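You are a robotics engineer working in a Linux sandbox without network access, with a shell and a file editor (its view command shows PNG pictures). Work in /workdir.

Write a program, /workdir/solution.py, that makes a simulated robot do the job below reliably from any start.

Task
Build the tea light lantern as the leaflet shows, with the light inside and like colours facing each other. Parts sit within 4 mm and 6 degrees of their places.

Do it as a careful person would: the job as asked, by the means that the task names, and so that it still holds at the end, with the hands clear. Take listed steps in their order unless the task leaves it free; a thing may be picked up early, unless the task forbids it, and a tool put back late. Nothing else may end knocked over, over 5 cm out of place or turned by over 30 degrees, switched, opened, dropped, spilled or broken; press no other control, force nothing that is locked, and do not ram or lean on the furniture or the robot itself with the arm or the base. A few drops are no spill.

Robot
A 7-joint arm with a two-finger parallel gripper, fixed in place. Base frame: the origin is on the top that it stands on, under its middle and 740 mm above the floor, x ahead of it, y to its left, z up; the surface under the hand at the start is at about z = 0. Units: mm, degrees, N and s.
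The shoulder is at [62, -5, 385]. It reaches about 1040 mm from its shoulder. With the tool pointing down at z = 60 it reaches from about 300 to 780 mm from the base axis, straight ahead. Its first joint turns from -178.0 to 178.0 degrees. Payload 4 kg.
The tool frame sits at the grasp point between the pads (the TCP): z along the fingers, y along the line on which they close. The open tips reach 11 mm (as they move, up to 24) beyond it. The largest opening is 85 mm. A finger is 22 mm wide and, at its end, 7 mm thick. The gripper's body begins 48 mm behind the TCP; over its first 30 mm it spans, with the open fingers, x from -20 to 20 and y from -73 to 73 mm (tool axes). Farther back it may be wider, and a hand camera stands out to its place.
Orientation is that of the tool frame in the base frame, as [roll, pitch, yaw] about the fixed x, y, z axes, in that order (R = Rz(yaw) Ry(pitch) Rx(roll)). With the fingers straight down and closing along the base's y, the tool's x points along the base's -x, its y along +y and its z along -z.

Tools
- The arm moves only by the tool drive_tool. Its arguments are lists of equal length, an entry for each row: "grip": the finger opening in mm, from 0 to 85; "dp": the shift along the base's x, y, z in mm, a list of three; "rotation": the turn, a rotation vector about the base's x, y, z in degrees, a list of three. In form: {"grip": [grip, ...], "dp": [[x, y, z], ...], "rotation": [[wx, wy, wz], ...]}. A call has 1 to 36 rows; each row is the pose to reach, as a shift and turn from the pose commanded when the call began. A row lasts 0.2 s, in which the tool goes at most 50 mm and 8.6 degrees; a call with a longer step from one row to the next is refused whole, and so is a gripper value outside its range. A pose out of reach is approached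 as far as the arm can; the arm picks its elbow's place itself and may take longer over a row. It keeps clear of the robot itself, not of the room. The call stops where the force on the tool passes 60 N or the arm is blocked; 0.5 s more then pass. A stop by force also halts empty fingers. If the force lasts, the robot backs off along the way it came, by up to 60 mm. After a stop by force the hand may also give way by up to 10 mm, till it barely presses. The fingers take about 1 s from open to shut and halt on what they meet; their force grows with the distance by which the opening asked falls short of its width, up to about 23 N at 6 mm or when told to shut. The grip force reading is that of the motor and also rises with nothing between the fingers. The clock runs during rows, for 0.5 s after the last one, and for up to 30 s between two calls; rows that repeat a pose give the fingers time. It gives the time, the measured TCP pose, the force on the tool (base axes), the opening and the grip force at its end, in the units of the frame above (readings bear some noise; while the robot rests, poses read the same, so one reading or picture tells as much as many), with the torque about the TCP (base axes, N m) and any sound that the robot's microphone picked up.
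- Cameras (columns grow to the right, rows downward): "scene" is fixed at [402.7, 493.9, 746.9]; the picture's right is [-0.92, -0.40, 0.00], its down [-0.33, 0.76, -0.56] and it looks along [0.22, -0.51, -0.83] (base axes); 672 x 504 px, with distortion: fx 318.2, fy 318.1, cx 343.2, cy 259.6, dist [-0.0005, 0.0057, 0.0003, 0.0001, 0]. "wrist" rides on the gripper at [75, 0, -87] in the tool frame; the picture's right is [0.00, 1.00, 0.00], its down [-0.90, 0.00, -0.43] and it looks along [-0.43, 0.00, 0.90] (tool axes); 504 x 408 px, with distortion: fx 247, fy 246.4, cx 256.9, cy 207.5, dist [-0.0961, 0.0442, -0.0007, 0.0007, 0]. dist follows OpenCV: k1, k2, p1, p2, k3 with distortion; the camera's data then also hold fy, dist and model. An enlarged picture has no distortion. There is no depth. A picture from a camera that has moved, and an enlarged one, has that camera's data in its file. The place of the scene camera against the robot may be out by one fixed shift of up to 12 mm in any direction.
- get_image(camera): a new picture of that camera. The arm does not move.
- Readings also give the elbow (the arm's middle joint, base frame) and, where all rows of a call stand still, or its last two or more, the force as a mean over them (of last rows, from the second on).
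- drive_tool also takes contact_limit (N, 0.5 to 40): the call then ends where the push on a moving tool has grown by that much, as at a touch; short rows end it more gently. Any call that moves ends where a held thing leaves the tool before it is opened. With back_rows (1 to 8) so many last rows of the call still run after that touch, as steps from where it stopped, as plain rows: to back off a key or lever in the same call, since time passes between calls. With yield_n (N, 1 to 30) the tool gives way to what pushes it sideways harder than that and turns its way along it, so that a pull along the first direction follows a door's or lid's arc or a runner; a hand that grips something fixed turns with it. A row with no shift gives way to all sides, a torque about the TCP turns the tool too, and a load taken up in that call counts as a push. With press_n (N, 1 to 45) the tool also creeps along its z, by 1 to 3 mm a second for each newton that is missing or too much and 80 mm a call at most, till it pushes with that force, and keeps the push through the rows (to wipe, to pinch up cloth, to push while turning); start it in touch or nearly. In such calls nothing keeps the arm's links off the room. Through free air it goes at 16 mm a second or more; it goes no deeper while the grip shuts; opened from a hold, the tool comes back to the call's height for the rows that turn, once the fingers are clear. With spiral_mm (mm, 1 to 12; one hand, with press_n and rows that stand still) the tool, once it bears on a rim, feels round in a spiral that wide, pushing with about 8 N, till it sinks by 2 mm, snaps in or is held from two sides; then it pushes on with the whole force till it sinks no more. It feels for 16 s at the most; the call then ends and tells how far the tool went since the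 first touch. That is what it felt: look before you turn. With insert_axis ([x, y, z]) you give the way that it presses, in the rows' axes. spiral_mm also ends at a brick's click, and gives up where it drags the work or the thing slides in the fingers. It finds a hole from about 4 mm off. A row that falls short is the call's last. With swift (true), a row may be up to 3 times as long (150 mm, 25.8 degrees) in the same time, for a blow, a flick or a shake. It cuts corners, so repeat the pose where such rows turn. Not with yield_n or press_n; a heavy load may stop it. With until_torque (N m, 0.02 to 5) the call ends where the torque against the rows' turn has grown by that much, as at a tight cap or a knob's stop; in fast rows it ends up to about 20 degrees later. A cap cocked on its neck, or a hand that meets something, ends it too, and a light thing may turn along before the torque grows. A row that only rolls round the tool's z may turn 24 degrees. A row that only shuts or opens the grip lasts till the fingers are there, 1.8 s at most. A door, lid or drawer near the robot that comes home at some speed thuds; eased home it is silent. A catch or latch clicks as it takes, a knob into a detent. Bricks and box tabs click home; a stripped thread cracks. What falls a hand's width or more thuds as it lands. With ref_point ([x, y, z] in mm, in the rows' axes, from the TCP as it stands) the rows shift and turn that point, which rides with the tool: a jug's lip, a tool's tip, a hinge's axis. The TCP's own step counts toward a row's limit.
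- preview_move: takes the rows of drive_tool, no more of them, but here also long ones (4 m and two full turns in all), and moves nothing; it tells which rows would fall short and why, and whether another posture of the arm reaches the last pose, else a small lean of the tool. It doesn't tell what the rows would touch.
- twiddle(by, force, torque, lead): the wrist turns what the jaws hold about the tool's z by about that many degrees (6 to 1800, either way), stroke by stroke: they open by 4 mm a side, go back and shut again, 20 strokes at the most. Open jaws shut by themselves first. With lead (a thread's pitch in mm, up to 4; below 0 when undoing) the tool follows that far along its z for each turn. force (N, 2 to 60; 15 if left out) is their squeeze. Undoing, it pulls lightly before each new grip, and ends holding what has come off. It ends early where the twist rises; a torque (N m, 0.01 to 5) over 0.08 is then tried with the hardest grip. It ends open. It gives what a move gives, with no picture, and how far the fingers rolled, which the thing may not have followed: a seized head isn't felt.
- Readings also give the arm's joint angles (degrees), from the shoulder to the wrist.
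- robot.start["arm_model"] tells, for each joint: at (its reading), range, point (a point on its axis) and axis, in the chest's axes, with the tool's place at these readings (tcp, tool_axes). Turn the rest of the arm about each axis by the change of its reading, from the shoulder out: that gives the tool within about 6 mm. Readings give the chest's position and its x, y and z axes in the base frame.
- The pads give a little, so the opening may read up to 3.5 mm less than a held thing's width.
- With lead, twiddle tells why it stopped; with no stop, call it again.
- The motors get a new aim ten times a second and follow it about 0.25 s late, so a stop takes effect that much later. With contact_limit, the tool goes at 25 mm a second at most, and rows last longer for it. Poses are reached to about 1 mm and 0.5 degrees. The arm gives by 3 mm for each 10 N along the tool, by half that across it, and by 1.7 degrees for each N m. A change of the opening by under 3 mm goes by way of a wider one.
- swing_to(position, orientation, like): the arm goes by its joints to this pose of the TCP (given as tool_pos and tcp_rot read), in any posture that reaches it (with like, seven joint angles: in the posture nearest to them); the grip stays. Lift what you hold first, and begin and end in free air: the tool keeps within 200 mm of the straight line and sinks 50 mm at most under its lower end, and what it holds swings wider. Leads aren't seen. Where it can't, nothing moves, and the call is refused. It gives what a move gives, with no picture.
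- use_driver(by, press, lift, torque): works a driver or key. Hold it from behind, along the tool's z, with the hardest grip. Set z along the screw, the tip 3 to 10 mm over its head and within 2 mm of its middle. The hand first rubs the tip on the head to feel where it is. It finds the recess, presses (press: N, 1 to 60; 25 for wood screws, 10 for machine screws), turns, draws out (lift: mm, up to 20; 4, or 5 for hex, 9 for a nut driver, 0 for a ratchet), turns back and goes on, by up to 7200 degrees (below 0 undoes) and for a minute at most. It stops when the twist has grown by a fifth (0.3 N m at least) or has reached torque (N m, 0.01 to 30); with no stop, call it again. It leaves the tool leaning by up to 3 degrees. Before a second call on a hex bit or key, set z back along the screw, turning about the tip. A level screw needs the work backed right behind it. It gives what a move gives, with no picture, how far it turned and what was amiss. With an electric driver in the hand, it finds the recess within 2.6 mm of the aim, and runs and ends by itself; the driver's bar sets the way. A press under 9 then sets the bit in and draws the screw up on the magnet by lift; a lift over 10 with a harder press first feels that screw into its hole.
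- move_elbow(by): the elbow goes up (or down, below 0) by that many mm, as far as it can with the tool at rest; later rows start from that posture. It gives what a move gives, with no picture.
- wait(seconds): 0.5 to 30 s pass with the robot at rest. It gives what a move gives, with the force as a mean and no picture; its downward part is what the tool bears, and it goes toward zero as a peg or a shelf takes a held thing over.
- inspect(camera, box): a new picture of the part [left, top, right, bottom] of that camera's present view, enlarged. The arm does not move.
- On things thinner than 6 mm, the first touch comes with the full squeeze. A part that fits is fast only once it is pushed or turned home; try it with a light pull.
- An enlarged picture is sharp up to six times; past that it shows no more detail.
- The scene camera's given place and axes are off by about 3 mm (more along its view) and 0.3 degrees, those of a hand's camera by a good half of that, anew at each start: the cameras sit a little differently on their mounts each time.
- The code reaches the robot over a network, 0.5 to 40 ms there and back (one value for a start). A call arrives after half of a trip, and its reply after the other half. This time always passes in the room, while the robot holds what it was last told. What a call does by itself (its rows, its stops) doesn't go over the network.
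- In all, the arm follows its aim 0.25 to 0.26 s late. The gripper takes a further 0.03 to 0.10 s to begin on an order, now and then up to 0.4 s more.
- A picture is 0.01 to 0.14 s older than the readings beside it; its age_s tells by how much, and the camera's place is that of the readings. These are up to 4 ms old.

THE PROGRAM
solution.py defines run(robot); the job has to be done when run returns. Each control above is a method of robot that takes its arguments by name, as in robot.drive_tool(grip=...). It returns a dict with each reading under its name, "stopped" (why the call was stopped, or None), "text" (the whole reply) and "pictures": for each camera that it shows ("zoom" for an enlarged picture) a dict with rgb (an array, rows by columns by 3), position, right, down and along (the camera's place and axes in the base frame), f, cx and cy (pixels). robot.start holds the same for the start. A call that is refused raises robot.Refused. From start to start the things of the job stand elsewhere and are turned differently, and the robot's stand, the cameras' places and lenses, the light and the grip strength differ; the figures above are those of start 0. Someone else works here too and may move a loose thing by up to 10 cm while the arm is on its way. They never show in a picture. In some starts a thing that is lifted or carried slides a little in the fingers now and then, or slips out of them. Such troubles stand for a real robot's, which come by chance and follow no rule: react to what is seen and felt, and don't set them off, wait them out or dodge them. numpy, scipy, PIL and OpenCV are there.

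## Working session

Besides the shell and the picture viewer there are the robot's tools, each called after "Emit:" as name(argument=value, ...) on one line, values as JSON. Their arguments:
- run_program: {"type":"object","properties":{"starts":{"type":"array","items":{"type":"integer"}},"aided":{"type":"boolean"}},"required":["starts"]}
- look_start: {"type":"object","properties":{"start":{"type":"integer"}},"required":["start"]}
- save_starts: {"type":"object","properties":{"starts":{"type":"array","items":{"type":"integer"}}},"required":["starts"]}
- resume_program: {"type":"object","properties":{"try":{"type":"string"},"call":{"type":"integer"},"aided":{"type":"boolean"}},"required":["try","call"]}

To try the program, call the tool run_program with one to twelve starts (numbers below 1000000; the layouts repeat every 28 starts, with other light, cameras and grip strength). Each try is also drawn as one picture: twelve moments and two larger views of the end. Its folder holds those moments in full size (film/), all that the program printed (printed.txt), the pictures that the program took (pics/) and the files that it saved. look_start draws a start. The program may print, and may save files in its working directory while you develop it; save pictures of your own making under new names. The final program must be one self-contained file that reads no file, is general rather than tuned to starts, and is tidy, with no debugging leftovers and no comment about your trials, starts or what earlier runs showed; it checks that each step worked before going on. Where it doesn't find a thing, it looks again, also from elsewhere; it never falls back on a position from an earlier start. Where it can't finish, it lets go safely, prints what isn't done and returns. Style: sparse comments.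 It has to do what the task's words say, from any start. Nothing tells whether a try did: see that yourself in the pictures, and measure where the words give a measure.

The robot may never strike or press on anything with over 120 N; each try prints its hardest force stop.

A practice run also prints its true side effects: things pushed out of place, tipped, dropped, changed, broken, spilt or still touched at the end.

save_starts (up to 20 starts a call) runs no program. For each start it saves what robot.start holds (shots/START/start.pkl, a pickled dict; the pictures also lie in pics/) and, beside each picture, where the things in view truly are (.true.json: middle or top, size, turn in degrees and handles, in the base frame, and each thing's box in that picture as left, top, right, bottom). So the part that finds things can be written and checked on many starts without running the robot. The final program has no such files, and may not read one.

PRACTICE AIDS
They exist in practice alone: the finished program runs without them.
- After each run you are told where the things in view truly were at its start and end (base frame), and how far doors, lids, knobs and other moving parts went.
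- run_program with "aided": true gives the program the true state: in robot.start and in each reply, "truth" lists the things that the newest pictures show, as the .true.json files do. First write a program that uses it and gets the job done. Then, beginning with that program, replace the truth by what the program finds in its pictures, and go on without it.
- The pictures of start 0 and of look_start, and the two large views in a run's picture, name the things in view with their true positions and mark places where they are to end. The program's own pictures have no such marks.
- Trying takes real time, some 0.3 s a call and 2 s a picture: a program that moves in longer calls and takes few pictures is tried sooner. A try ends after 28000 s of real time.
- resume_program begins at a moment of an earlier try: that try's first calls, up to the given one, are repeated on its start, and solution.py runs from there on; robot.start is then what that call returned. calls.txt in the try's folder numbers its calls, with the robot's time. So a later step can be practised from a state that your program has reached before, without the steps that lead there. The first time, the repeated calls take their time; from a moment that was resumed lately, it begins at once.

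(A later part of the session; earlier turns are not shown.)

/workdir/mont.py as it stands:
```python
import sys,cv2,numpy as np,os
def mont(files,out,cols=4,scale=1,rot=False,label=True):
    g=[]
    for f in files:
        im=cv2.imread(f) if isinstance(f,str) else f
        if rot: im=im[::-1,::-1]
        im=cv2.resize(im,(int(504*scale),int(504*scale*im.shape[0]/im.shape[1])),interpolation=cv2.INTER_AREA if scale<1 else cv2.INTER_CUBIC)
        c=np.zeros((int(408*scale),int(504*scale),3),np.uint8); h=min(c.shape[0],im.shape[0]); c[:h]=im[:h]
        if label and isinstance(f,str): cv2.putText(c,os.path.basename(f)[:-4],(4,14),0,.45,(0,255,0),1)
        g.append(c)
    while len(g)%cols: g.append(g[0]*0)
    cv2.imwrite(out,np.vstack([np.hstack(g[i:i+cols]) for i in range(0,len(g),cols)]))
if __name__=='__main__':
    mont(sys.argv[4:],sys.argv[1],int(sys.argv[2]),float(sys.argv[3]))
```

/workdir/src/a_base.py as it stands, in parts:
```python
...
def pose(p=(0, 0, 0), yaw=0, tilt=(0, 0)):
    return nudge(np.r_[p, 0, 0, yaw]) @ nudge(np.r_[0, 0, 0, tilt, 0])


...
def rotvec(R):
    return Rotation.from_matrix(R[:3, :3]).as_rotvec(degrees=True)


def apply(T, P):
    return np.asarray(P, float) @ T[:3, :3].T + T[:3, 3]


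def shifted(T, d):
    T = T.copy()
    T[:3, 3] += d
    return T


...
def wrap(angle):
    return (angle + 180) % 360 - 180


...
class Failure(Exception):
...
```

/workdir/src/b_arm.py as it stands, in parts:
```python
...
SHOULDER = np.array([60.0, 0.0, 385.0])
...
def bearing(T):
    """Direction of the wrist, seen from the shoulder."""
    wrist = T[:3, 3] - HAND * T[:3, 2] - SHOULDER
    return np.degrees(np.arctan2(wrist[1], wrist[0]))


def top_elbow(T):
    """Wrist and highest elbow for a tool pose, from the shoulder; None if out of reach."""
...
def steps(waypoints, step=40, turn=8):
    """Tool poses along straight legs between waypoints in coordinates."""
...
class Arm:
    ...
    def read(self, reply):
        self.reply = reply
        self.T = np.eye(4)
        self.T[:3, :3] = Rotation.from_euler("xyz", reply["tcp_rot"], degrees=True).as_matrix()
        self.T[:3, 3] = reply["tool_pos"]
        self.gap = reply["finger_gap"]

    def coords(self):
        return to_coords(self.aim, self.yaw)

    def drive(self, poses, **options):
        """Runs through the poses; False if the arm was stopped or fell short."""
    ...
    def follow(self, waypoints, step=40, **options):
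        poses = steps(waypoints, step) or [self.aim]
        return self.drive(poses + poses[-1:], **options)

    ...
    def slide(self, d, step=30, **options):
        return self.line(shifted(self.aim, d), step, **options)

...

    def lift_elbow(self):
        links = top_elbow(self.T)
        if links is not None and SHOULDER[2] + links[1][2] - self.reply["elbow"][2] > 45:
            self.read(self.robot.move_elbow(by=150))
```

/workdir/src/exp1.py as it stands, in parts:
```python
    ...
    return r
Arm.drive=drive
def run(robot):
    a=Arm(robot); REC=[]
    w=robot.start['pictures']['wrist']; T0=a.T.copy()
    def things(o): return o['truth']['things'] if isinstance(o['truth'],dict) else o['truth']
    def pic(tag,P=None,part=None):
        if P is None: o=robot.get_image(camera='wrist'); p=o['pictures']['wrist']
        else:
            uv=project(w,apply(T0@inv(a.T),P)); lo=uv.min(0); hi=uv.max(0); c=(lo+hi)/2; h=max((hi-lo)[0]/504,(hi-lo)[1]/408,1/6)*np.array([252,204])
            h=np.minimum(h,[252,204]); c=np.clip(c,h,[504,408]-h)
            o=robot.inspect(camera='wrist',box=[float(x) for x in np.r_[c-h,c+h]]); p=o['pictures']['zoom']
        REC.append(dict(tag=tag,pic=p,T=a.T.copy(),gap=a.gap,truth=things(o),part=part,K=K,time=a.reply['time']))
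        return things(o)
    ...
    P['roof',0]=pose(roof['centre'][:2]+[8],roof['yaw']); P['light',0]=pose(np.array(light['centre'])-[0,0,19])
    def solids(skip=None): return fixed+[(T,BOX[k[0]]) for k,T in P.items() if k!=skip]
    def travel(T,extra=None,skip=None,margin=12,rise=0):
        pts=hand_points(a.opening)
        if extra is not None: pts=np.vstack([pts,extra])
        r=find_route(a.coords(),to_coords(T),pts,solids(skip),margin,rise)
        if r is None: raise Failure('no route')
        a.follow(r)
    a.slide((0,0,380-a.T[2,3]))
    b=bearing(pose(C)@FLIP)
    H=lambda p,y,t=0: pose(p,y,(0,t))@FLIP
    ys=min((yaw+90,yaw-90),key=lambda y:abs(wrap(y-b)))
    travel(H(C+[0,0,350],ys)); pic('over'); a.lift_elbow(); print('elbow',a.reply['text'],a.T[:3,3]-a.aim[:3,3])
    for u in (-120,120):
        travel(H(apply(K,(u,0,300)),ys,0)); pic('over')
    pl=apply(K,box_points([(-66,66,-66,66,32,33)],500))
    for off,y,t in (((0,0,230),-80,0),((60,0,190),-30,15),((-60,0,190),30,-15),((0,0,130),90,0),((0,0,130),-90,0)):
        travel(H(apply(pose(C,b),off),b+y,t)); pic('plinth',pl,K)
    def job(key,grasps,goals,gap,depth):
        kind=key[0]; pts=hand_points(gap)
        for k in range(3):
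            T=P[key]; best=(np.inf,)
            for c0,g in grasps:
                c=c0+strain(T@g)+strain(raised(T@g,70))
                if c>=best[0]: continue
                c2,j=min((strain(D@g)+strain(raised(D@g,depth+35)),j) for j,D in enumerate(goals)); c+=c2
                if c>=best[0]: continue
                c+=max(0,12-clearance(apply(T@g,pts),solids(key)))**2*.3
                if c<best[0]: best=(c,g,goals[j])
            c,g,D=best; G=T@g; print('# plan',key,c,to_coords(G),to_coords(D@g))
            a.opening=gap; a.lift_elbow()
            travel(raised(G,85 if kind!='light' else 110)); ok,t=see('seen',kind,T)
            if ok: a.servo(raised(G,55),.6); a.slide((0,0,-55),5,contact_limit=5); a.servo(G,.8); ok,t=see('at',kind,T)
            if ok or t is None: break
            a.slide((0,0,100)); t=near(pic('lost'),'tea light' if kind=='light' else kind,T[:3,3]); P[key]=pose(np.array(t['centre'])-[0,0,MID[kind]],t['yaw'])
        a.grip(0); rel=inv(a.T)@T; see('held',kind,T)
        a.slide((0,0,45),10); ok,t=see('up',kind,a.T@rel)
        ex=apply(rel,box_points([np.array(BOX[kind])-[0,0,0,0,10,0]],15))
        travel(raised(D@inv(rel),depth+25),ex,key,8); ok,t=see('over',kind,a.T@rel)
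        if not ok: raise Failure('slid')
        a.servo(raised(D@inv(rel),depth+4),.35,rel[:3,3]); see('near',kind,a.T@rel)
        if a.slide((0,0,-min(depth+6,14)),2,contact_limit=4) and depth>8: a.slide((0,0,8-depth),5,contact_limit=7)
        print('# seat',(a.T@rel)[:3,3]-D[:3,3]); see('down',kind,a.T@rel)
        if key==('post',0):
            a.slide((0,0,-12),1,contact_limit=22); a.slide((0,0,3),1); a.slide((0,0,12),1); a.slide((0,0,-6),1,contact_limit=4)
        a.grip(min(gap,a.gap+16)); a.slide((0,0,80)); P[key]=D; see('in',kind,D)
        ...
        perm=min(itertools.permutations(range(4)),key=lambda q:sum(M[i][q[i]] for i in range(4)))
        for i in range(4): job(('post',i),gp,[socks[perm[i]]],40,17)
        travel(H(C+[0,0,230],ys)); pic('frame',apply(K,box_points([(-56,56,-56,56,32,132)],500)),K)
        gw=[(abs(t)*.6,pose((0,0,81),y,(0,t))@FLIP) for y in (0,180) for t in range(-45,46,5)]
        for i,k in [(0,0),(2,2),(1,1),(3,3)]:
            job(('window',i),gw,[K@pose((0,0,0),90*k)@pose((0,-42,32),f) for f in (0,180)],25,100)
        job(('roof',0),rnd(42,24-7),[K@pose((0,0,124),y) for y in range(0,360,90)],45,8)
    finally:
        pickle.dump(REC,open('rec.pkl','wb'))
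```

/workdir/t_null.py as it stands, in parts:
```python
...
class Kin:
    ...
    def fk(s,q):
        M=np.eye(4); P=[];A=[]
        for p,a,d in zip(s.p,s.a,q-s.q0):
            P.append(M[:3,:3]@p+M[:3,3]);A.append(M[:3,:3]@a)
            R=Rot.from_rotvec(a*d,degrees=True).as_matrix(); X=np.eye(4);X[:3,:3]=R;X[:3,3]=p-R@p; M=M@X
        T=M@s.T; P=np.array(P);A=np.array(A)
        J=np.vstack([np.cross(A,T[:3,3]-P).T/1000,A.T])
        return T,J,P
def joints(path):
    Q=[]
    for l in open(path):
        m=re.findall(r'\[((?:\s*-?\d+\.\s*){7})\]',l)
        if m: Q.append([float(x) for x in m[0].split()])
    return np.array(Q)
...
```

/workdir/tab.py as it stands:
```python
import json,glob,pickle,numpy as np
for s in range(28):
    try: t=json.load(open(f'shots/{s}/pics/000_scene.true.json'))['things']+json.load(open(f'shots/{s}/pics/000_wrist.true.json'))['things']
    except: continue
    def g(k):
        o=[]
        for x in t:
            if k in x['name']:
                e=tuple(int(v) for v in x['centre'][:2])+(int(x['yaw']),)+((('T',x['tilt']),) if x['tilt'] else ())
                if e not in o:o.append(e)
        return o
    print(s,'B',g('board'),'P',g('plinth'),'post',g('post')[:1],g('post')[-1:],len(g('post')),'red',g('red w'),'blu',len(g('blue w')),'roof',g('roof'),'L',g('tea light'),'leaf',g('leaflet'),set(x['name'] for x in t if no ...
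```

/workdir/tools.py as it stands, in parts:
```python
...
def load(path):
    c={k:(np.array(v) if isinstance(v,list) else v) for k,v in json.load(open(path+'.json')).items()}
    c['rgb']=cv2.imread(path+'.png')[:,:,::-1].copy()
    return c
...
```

```bash
cd /workdir; cat > t_null2.py <<'E'
from t_null import *
def swivel(P):
    s=P[1];e=P[3];w=P[5]; a=(w-s)/np.linalg.norm(w-s); up=np.array([0,0,1.])-a*a[2]; up/=np.linalg.norm(up)
    d=e-s; return np.degrees(np.arctan2(d@np.cross(up,a),d@up))
def sim(k,q,T1,n=30):
    T0=k.fk(q)[0]; w=Rot.from_matrix(T1[:3,:3]@T0[:3,:3].T).as_rotvec()
    for i in range(1,n+4):
        f=min(1,i/n); p=T0[:3,3]+f*(T1[:3,3]-T0[:3,3]); R=Rot.from_rotvec(w*f).as_matrix()@T0[:3,:3]
        T,J,_=k.fk(q); e=np.r_[(p-T[:3,3])/1000,Rot.from_matrix(R@T[:3,:3].T).as_rotvec()]
        q=q+np.degrees(np.linalg.pinv(J)@e)
    return q
for run,st in (('009_start1',1),('008_start27',27),('008_start0',0)):
    s=pickle.load(open(f'shots/{st}/start.pkl','rb')); k=Kin(s['arm_model']); Q=joints(f'runs/{run}/printed.txt')
    print(run)
    for a,b in zip(Q,Q[1:]):
        if np.linalg.norm(a-b)>25:
            q=sim(k,a,k.fk(b)[0]); print(a,b,'sw %.0f -> %.0f pred %.0f'%(swivel(k.fk(a)[2]),swivel(k.fk(b)[2]),swivel(k.fk(q)[2])))
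E
python3 t_null2.py
```

```text
009_start1
[-26.  36. -63.  81.  32.  82. 143.] [  1.  36. -36.  73.  21.  77.  54.] sw -38 -> -24 pred -24
[  1.  36. -36.  73.  21.  77.  54.] [ -2.  26. -40. 101.  19.  60.  45.] sw -24 -> -19 pred -18
[ -2.  26. -40. 101.  19.  60.  45.] [  6.  54. -32.  46.  26.  85.  62.] sw -19 -> -28 pred -29
[  6.  54. -32.  46.  26.  85.  62.] [ 22.  38.   2.  85.  -2.  56. -79.] sw -28 -> 1 pred -0
[ 22.  38.   2.  85.  -2.  56. -79.] [ 12.  60. -14.  52.   4.  82. -31.] sw 1 -> -14 pred -12
[ 12.  60. -14.  52.   4.  82. -31.] [ -7.  35. -31. 113.  23.  24.  14.] sw -14 -> -18 pred -18
[ -7.  35. -31. 113.  23.  24.  14.] [ -2.  55. -40.  89.  42.  52.  58.] sw -18 -> -33 pred -32
[ -2.  55. -40.  89.  42.  52.  58.] [ 24.  47.   6.  90.  -6.  43. -84.] sw -33 -> 4 pred 3
[ 24.  47.   6.  90.  -6.  43. -84.] [-14.  76. -59.  48.  37.  62.  56.] sw 4 -> -57 pred -49
[-14.  81. -57.  48.  38.  57.  57.] [-28.  66. -55.  93.  44.  36.  40.] sw -57 -> -49 pred -48
008_start27
[ 38.  23. -10.  82.   4.  75. 132.] [28. 32. 13. 74. -7. 75. 75.] sw -5 -> 7 pred 7
[28. 32. 13. 74. -7. 75. 75.] [ 35.  22.  13. 100.  -6.  58.  70.] sw 7 -> 5 pred 5
[ 35.  22.  13. 100.  -6.  58.  70.] [ 22.  49.  13.  51. -10.  81.  78.] sw 5 -> 9 pred 9
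[ 22.  49.  13.  51. -10.  81.  78.] [  22.   85.  120.   39. -127.  111.  -96.] sw 9 -> 118 pred -28
[  24.   86.  111.   42. -118.  107.  -92.] [ 48.  69.  76.  68. -58.  98.  32.] sw 109 -> 67 pred 140
[ 48.  67.  78.  66. -56. 102.  30.] [ 40.  68.  64.  54. -56.  84.  96.] sw 68 -> 57 pred 58
[ 39.  64.  66.  49. -55.  91.  94.] [ 67.  60.  86.  90. -60.  87.  21.] sw 58 -> 68 pred 68
[ 67.  64.  82.  94. -64.  81.  23.] [ 32.  76.  80.  36. -79.  95. -87.] sw 67 -> 76 pred 76
[ 28.  72.  79.  28. -76. 100. -92.] [ 56.  63.  78.  69. -55.  89. 100.] sw 74 -> 66 pred 90
[ 56.  66.  75.  72. -58.  83. 101.] [ 38.  76.  79.  45. -73.  78.   6.] sw 65 -> 74 pred 76
[ 37.  71.  80.  40. -72.  83.   4.] [ 37.  49.  59.  83. -57.  79. 120.] sw 74 -> 43 pred 51
[ 36.  53.  55.  86. -60.  73. 123.] [ 38.  76.  73.  45. -70.  64.   5.] sw 42 -> 69 pred 68
[ 36.  72.  76.  39. -69.  71.   3.] [ 77.  48.  86. 122. -72.  48.  45.] sw 71 -> 54 pred 55
[ 77.  48.  86. 122. -72.  48.  45.] [ 70.  59.  72. 127. -99.  44.  64.] sw 54 -> 55 pred 55
[  68.   63.   69.  127. -106.   45.   68.] [ 72.  51.  77. 125. -85.  43.  56.] sw 56 -> 52 pred 53
[ 72.  51.  77. 125. -85.  43.  56.] [ 54.  51.  63.  86. -47.  72. 106.] sw 52 -> 46 pred 46
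[ 54.  51.  63.  86. -47.  72. 106.] [ 71.  47.  64. 109. -50.  58. 106.] sw 46 -> 43 pred 43
[ 58.  50.  61.  98. -49.  63. 109.] [ 85.  40.  67. 125. -50.  50. 104.] sw 43 -> 38 pred 38
[ 82.  43.  62. 126. -56.  46. 108.] [ 92.  33.  76. 119. -39.  58.  94.] sw 38 -> 37 pred 38
[ 92.  33.  76. 119. -39.  58.  94.] [ 48.  53.  61.  75. -45.  78. 102.] sw 37 -> 47 pred 47
[ 47.  56.  58.  78. -48.  72. 104.] [ 77.  42.  64. 118. -49.  53. 104.] sw 46 -> 39 pred 38
[ 74.  45.  60. 119. -54.  49. 108.] [ 83.  36.  71. 113. -40.  61.  96.] sw 38 -> 38 pred 38
[ 83.  36.  71. 113. -40.  61.  96.] [ 56.  57.  81.  88. -56.  83.  28.] sw 38 -> 62 pred 62
[ 54.  62.  76.  92. -62.  77.  30.] [ 94.  37.  70. 131. -50.  47. 101.] sw 61 -> 37 pred 38
[ 90.  41.  64. 133. -58.  44. 107.] [105.  30.  83. 126. -37.  56.  90.] sw 37 -> 36 pred 37
[105.  30.  83. 126. -37.  56.  90.] [ 61.  60.  80.  82. -58.  86.  16.] sw 36 -> 64 pred 65
[ 61.  56.  83.  77. -56.  91.  14.] [ 72.  43.  89. 127. -51.  63.  60.] sw 65 -> 51 pred 51
[ 72.  43.  89. 127. -51.  63.  60.] [ 64.  52.  76. 132. -66.  56.  70.] sw 51 -> 52 pred 51
[ 57.  63.  63. 133. -86.  53.  82.] [ 71.  44.  87. 128. -52.  62.  60.] sw 52 -> 51 pred 51
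[ 71.  44.  87. 128. -52.  62.  60.] [ 57.  59.  75.  88. -57.  79.  38.] sw 51 -> 59 pred 59
008_start0
[  20.   31.   52.   80.  -24.   81. -148.] [ 23.  31. -14.  76.   7.  74.  53.] sw 29 -> -9 pred 51
[ 23.  31. -14.  76.   7.  74.  53.] [ 20.  47. -12.  56.   9.  78.  59.] sw -9 -> -10 pred -10
[ 20.  47. -12.  56.   9.  78.  59.] [ 27.  23. -16. 100.   7.  58.  44.] sw -10 -> -7 pred -7
[ 27.  23. -16. 100.   7.  58.  44.] [ 64.  20. -18. 122.  10.  39. -14.] sw -7 -> -7 pred -7
[ 70.  31. -11. 127.  15.  23. -18.] [ 76.  46.  -3. 129.  19.   6. -22.] sw -7 -> -3 pred -3
[ 78.  50.  -0. 128.  19.   1. -22.] [ 67.  23. -16. 124.  11.  34. -16.] sw -1 -> -7 pred -7
[ 67.  23. -16. 124.  11.  34. -16.] [26. 40. -7. 88.  6. 51. 10.] sw -7 -> -5 pred -5
[26. 39. -8. 88.  6. 54.  9.] [ 40.  29.   4. 114.  -4.  36. -33.] sw -6 -> 1 pred 1
[ 40.  22.   5. 110.  -2.  48. -34.] [ 35.  43.   5.  72.  -4.  66. -29.] sw 2 -> 3 pred 3
[ 36.  46.   6.  76.  -5.  58. -29.] [ 46.  26.   6. 122.  -4.  32. -38.] sw 4 -> 2 pred 2
[ 47.  18.   6. 117.  -3.  46. -39.] [ 28.  36. -15.  87.  10.  59.  43.] sw 2 -> -10 pred -10
[ 29.  40. -14.  91.  11.  50.  43.] [ 37.  23. -15. 128.  12.  30.  29.] sw -10 -> -7 pred -6
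[ 32.  15. -20. 123.   7.  44.  34.] [ 29.  38.   8.  82.  -5.  61. -20.] sw -6 -> 4 pred 4
[ 29.  42.   7.  85.  -6.  53. -20.] [ 41.  21. -19. 133.  15.  27.  18.] sw 4 -> -8 pred -7
[ 42.  23. -18. 134.  17.  24.  16.] [ 33.  11. -26. 128.   7.  42.  26.] sw -8 -> -6 pred -6
[ 33.  11. -26. 128.   7.  42.  26.] [  44.   30.   22.   98.  -13.   55. -107.] sw -6 -> 11 pred 10
[  43.   35.   21.  102.  -16.   46. -104.] [ 15.  41. -27.  87.  20.  58.  42.] sw 12 -> -19 pred -19
[ 15.  41. -27.  87.  20.  58.  42.] [ 11.  55. -25.  65.  22.  65.  54.] sw -19 -> -22 pred -22
[ 14.  47. -26.  81.  22.  57.  45.] [ 11.  69. -27.  31.  20.  80.  66.] sw -20 -> -27 pred -28
[ 12.  67. -26.  24.  18.  90.  67.] [ 10.  34. -32.  96.  17.  52.  43.] sw -27 -> -19 pred -18
[ 12.  39. -29.  99.  20.  44.  41.] [ 12.  61. -25.  50.  22.  73.  59.] sw -19 -> -23 pred -24
[ 12.  58. -25.  44.  21.  81.  60.] [ 31.  38.  -6.  81.   5.  61. -38.] sw -23 -> -5 pred -4
[ 32.  43.  -6.  84.   5.  53. -39.] [  0.  79. -48.  20.  17.  81.  79.] sw -5 -> -50 pred -47
[ -1.  80. -46.  23.  16.  76.  79.] [-10.  63. -50.  54.  16.  66.  69.] sw -47 -> -45 pred -43
[-10.  63. -50.  54.  16.  66.  69.] [ 66.  26.  38. 120.   3.  13. -38.] sw -45 -> 16 pred 16
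[ 70.  21.  42. 117.   5.  21. -38.] [29. 61.  6. 42. -7. 58.  5.] sw 15 -> 4 pred 4
[29. 61.  5. 43. -6. 56.  5.] [ 59.  33.  28. 108.  -4.  27. -37.] sw 3 -> 15 pred 15
```

```bash
cd /workdir; python3 mont.py v/m.png 4 0.85 runs/009_start1/pics/0{03,06,08}_wrist.png runs/009_start1/pics/0{11,13,15,18,21,24,31,33,36}_zoom.png
```

```text
(no output)
```

View /workdir/v/m.png

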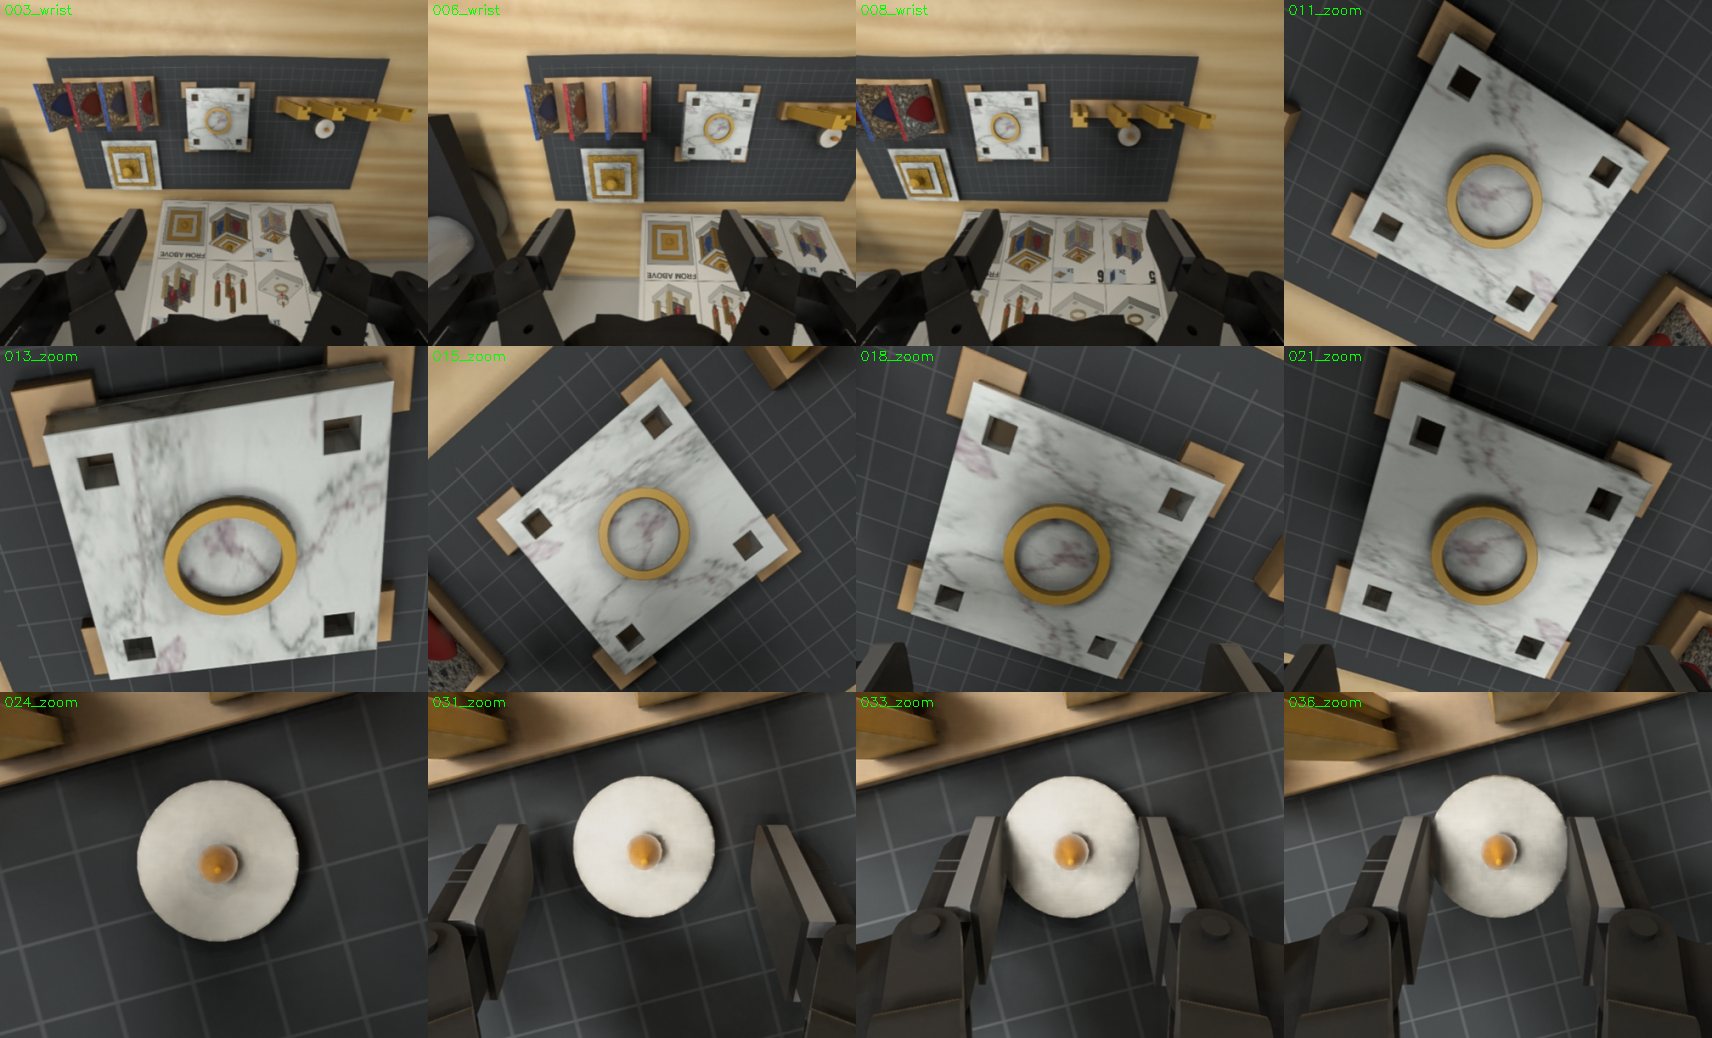

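```bash
cd /workdir; python3 - <<'E'
s=open('src/b_arm.py').read()
s=s[:s.index('    def lift_elbow')]+'''    def lift_elbow(self):
        """Turning the hand swings the elbow out sideways, where it could meet the room."""
        links = top_elbow(self.T)
        if links is None:
            return
        off = SHOULDER + links[1] - self.reply["elbow"]
        if norm(off) > 55 and off[2] > 3:
            self.read(self.robot.move_elbow(by=float(off[2] + 10)))

    def travel(self, waypoints):
        """Follows a route in pieces, with the elbow kept up; False if the arm was stopped."""
        piece, turned, last = [], 0, self.aim
        for T in steps(waypoints):
            swept = pose(yaw=wrap(bearing(T) - bearing(last)))
            turned += norm(rotvec(T @ inv(swept @ last)))
            piece, last = piece + [T], T
            if turned > 55:
                if not self.drive(piece):
                    return False
                self.lift_elbow()
                piece, turned = [], 0
        return self.drive(piece + [last])

'''
open('src/b_arm.py','w').write(s)
e=open('src/exp1.py').read()
e=e.replace("        a.follow(r)\n","        a.lift_elbow()\n        if not a.travel(r): print('# TRAVEL STOPPED',a.reply['stopped'])\n        a.lift_elbow()\n")
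e=e.replace("    a.slide((0,0,380-a.T[2,3]))\n","    q=a.coords(); q1=q.copy(); q1[2]=380; q2=q1.copy(); b=bearing(a.T); q2[3]=b+np.clip(q[3]-b,-100,100); a.travel([q,q1,q2])\n")
e=e.replace("Arm.drive=drive\n","""Arm.drive=drive
_le=Arm.lift_elbow
def le(s):
    o=s.reply; T=s.T.copy(); _le(s)
    if s.reply is not o: print('  elbow',o['elbow'],s.reply['elbow'],SHOULDER+top_elbow(T)[1],'dt',s.reply['time']-o['time'],s.T[:3,3]-T[:3,3],s.T[:3,3]-s.aim[:3,3],np.round(s.reply['joint angles']),s.reply['stopped'])
Arm.lift_elbow=le
""")
e=e.replace("; a.lift_elbow(); print('elbow',a.reply['text'],a.T[:3,3]-a.aim[:3,3])","")
e=e.replace("        if not ok: raise Failure('slid')\n","""        if not ok:
            print('# SLID')
            if t is None or norm(np.array(t['centre'])-apply(a.T@rel,(0,0,MID[kind])))>30: pic('lost'); raise Failure('slid')
            rel=inv(a.T)@shifted(a.T@rel,np.array(t['centre'])-apply(a.T@rel,(0,0,MID[kind])))
""")
e=e.replace("        pickle.dump(REC,open('rec.pkl','wb'))","        pickle.dump(REC,open('rec.pkl','wb')); print('\\n'*60)")
open('src/exp1.py','w').write(e)
E
cat src/a_base.py src/b_arm.py src/exp1.py > solution.py; python3 tab.py | head -40
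```

```text
0 B [] P [] post [(375, 235, -180)] [(216, 235, -180)] 4 red [(625, 230, 90), (725, 230, 90)] blu 2 roof [(755, 369, -56)] L [(124, 325, -51)] leaf [] set()
1 B [(550, 160, -180)] P [(550, 185, -180)] post [(675, 215, 0)] [(834, 215, 0)] 4 red [(425, 220, -90), (325, 220, -90)] blu 2 roof [(365, 85, -180)] L [(764, 170, -100)] leaf [(625, -112, 178)] set()
2 B [(500, 160, -180)] P [(500, 185, -180)] post [(625, 215, 0)] [(784, 215, 0)] 4 red [(375, 220, -90), (275, 220, -90)] blu 2 roof [(252, 68, -168)] L [(551, 286, 102)] leaf [(500, -110, 180)] set()
3 B [] P [] post [(625, 215, 0)] [(784, 215, 0)] 4 red [(375, 220, -90), (275, 220, -90)] blu 2 roof [(321, 98, -171)] L [(737, 265, -170)] leaf [] set()
4 B [(550, 160, -180)] P [(550, 185, -180)] post [(675, 215, 0)] [(834, 215, 0)] 4 red [(425, 220, -90), (325, 220, -90)] blu 2 roof [(365, 85, -180)] L [(767, 83, 171)] leaf [(535, -108, -180)] set()
5 B [(210, -500, 90)] P [(235, -500, 90)] post [(265, -625, -90)] [(265, -784, -90)] 4 red [(270, -375, 180), (270, -275, 180)] blu 2 roof [(142, -264, -94)] L [(172, -704, -4)] leaf [] set()
6 B [(550, 160, -180)] P [(550, 185, -180)] post [(675, 215, 0)] [(834, 215, 0)] 4 red [(425, 220, -90), (325, 220, -90)] blu 2 roof [(406, 74, -95)] L [(700, 276, 78)] leaf [] set()
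8 B [(160, -450, 90)] P [(185, -450, 90)] post [(215, -575, -90)] [(215, -734, -90)] 4 red [(220, -325, -180), (220, -225, -180)] blu 2 roof [(87, -230, -33)] L [(31, -418, -25)] leaf [] set()
9 B [(550, 210, -180)] P [(550, 235, -180)] post [(675, 265, 0)] [(834, 265, 0)] 4 red [(425, 270, -90), (325, 270, -90)] blu 2 roof [(319, 150, 9)] L [(573, 360, -68, ('T', 24))] leaf [(629, -61, 179)] set()
10 B [] P [] post [(675, 215, 0)] [(834, 215, 0)] 4 red [(425, 220, -90), (325, 220, -90)] blu 2 roof [(365, 85, -180)] L [(463, 86, 88)] leaf [] set()
11 B [(550, 160, -180)] P [(550, 185, -180)] post [(675, 215, 0)] [(834, 215, 0)] 4 red [(425, 220, -90), (325, 220, -90)] blu 2 roof [(314, 76, -111)] L [(515, 88, 109)] leaf [] set()
12 B [(550, 60, -180)] P [(550, 85, -180)] post [(675, 115, 0)] [(834, 115, 0)] 4 red [(425, 120, -90), (325, 120, -90)] blu 2 roof [(355, 4, 171)] L [(769, 187, 29)] leaf [(559, -206, -179)] set()
13 B [(500, 210, -180)] P [(500, 235, -180)] post [(625, 265, 0)] [(784, 265, 0)] 4 red [(375, 270, -90), (275, 270, -90)] blu 2 roof [(336, 109, 0)] L [(540, 130, 112)] leaf [(500, -60, 180)] set()
14 B [(500, 290, 0)] P [(500, 265, 0)] post [(375, 235, -180)] [(216, 235, -180)] 4 red [(625, 230, 90), (725, 230, 90)] blu 2 roof [(747, 363, -87)] L [(547, 359, 19)] leaf [(498, 550, -2)] set()
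15 B [(450, 160, -180)] P [(450, 185, -180)] post [(575, 215, 0)] [(734, 215, 0)] 4 red [(325, 220, -90), (225, 220, -90)] blu 2 roof [(220, 77, 93)] L [(500, 56, 136)] leaf [(459, -113, 179)] set()
16 B [(550, 110, -180)] P [(550, 135, -180)] post [(675, 165, 0)] [(834, 165, 0)] 4 red [(425, 170, -90), (325, 170, -90)] blu 2 roof [(334, 35, 128)] L [(734, 106, -14)] leaf [(553, -163, -179)] set()
17 B [(600, 60, -180)] P [(600, 85, -180)] post [(725, 115, 0)] [(884, 115, 0)] 4 red [(475, 120, -90), (375, 120, -90)] blu 2 roof [(340, -23, 99)] L [(567, -10, 3)] leaf [] set()
18 B [] P [] post [(675, 265, 0)] [(834, 265, 0)] 4 red [(425, 270, -90), (325, 270, -90)] blu 2 roof [(365, 135, -180)] L [(658, 366, -34, ('T', 16))] leaf [] set()
19 B [(550, 110, -180)] P [(550, 135, -180)] post [(675, 165, 0)] [(834, 165, 0)] 4 red [(425, 170, -90), (325, 170, -90)] blu 2 roof [(325, 38, 102)] L [(641, 236, -177)] leaf [(571, -151, -179)] set()
20 B [(500, 110, -180)] P [(500, 135, -180)] post [(625, 165, 0)] [(784, 165, 0)] 4 red [(375, 170, -90), (275, 170, -90)] blu 2 roof [(254, 45, 173)] L [(630, 6, 161)] leaf [(497, -154, -179)] set()
21 B [(500, 160, -180)] P [(500, 185, -180)] post [(625, 215, 0)] [(784, 215, 0)] 4 red [(375, 220, -90), (275, 220, -90)] blu 2 roof [(268, 77, -170)] L [(417, 82, -92)] leaf [(572, -104, -177)] set()
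22 B [(500, 160, -180)] P [(500, 185, -180)] post [(625, 215, 0)] [(784, 215, 0)] 4 red [(375, 220, -90), (275, 220, -90)] blu 2 roof [(234, 85, -57)] L [(657, 318, -25, ('T', 15))] leaf [] set()
23 B [] P [] post [(375, 235, 180)] [(216, 235, 180)] 4 red [(625, 230, 90), (725, 230, 90)] blu 2 roof [(736, 344, -180)] L [(345, 339, 90)] leaf [(505, 555, 1)] set()
24 B [] P [(500, 265, 0)] post [(375, 235, 180)] [(216, 235, 180)] 4 red [(625, 230, 90), (725, 230, 90)] blu 2 roof [(693, 346, -92)] L [(165, 286, 5, ('T', 17))] leaf [] set()
25 B [] P [] post [(675, 215, 0)] [(834, 215, 0)] 4 red [(425, 220, -90), (325, 220, -90)] blu 2 roof [(389, 87, 121)] L [(787, 102, -111)] leaf [] set()
26 B [(500, 290, 0)] P [(500, 265, 0)] post [(375, 235, 180)] [(216, 235, 180)] 4 red [(625, 230, 90), (725, 230, 90)] blu 2 roof [(699, 340, -90)] L [(394, 166, 73)] leaf [(504, 556, 0)] set()
27 B [(550, 160, -180)] P [(550, 185, -180)] post [(675, 215, 0)] [(834, 215, 0)] 4 red [(425, 220, -90), (325, 220, -90)] blu 2 roof [(365, 85, -180)] L [(762, 147, -24)] leaf [] set()
```

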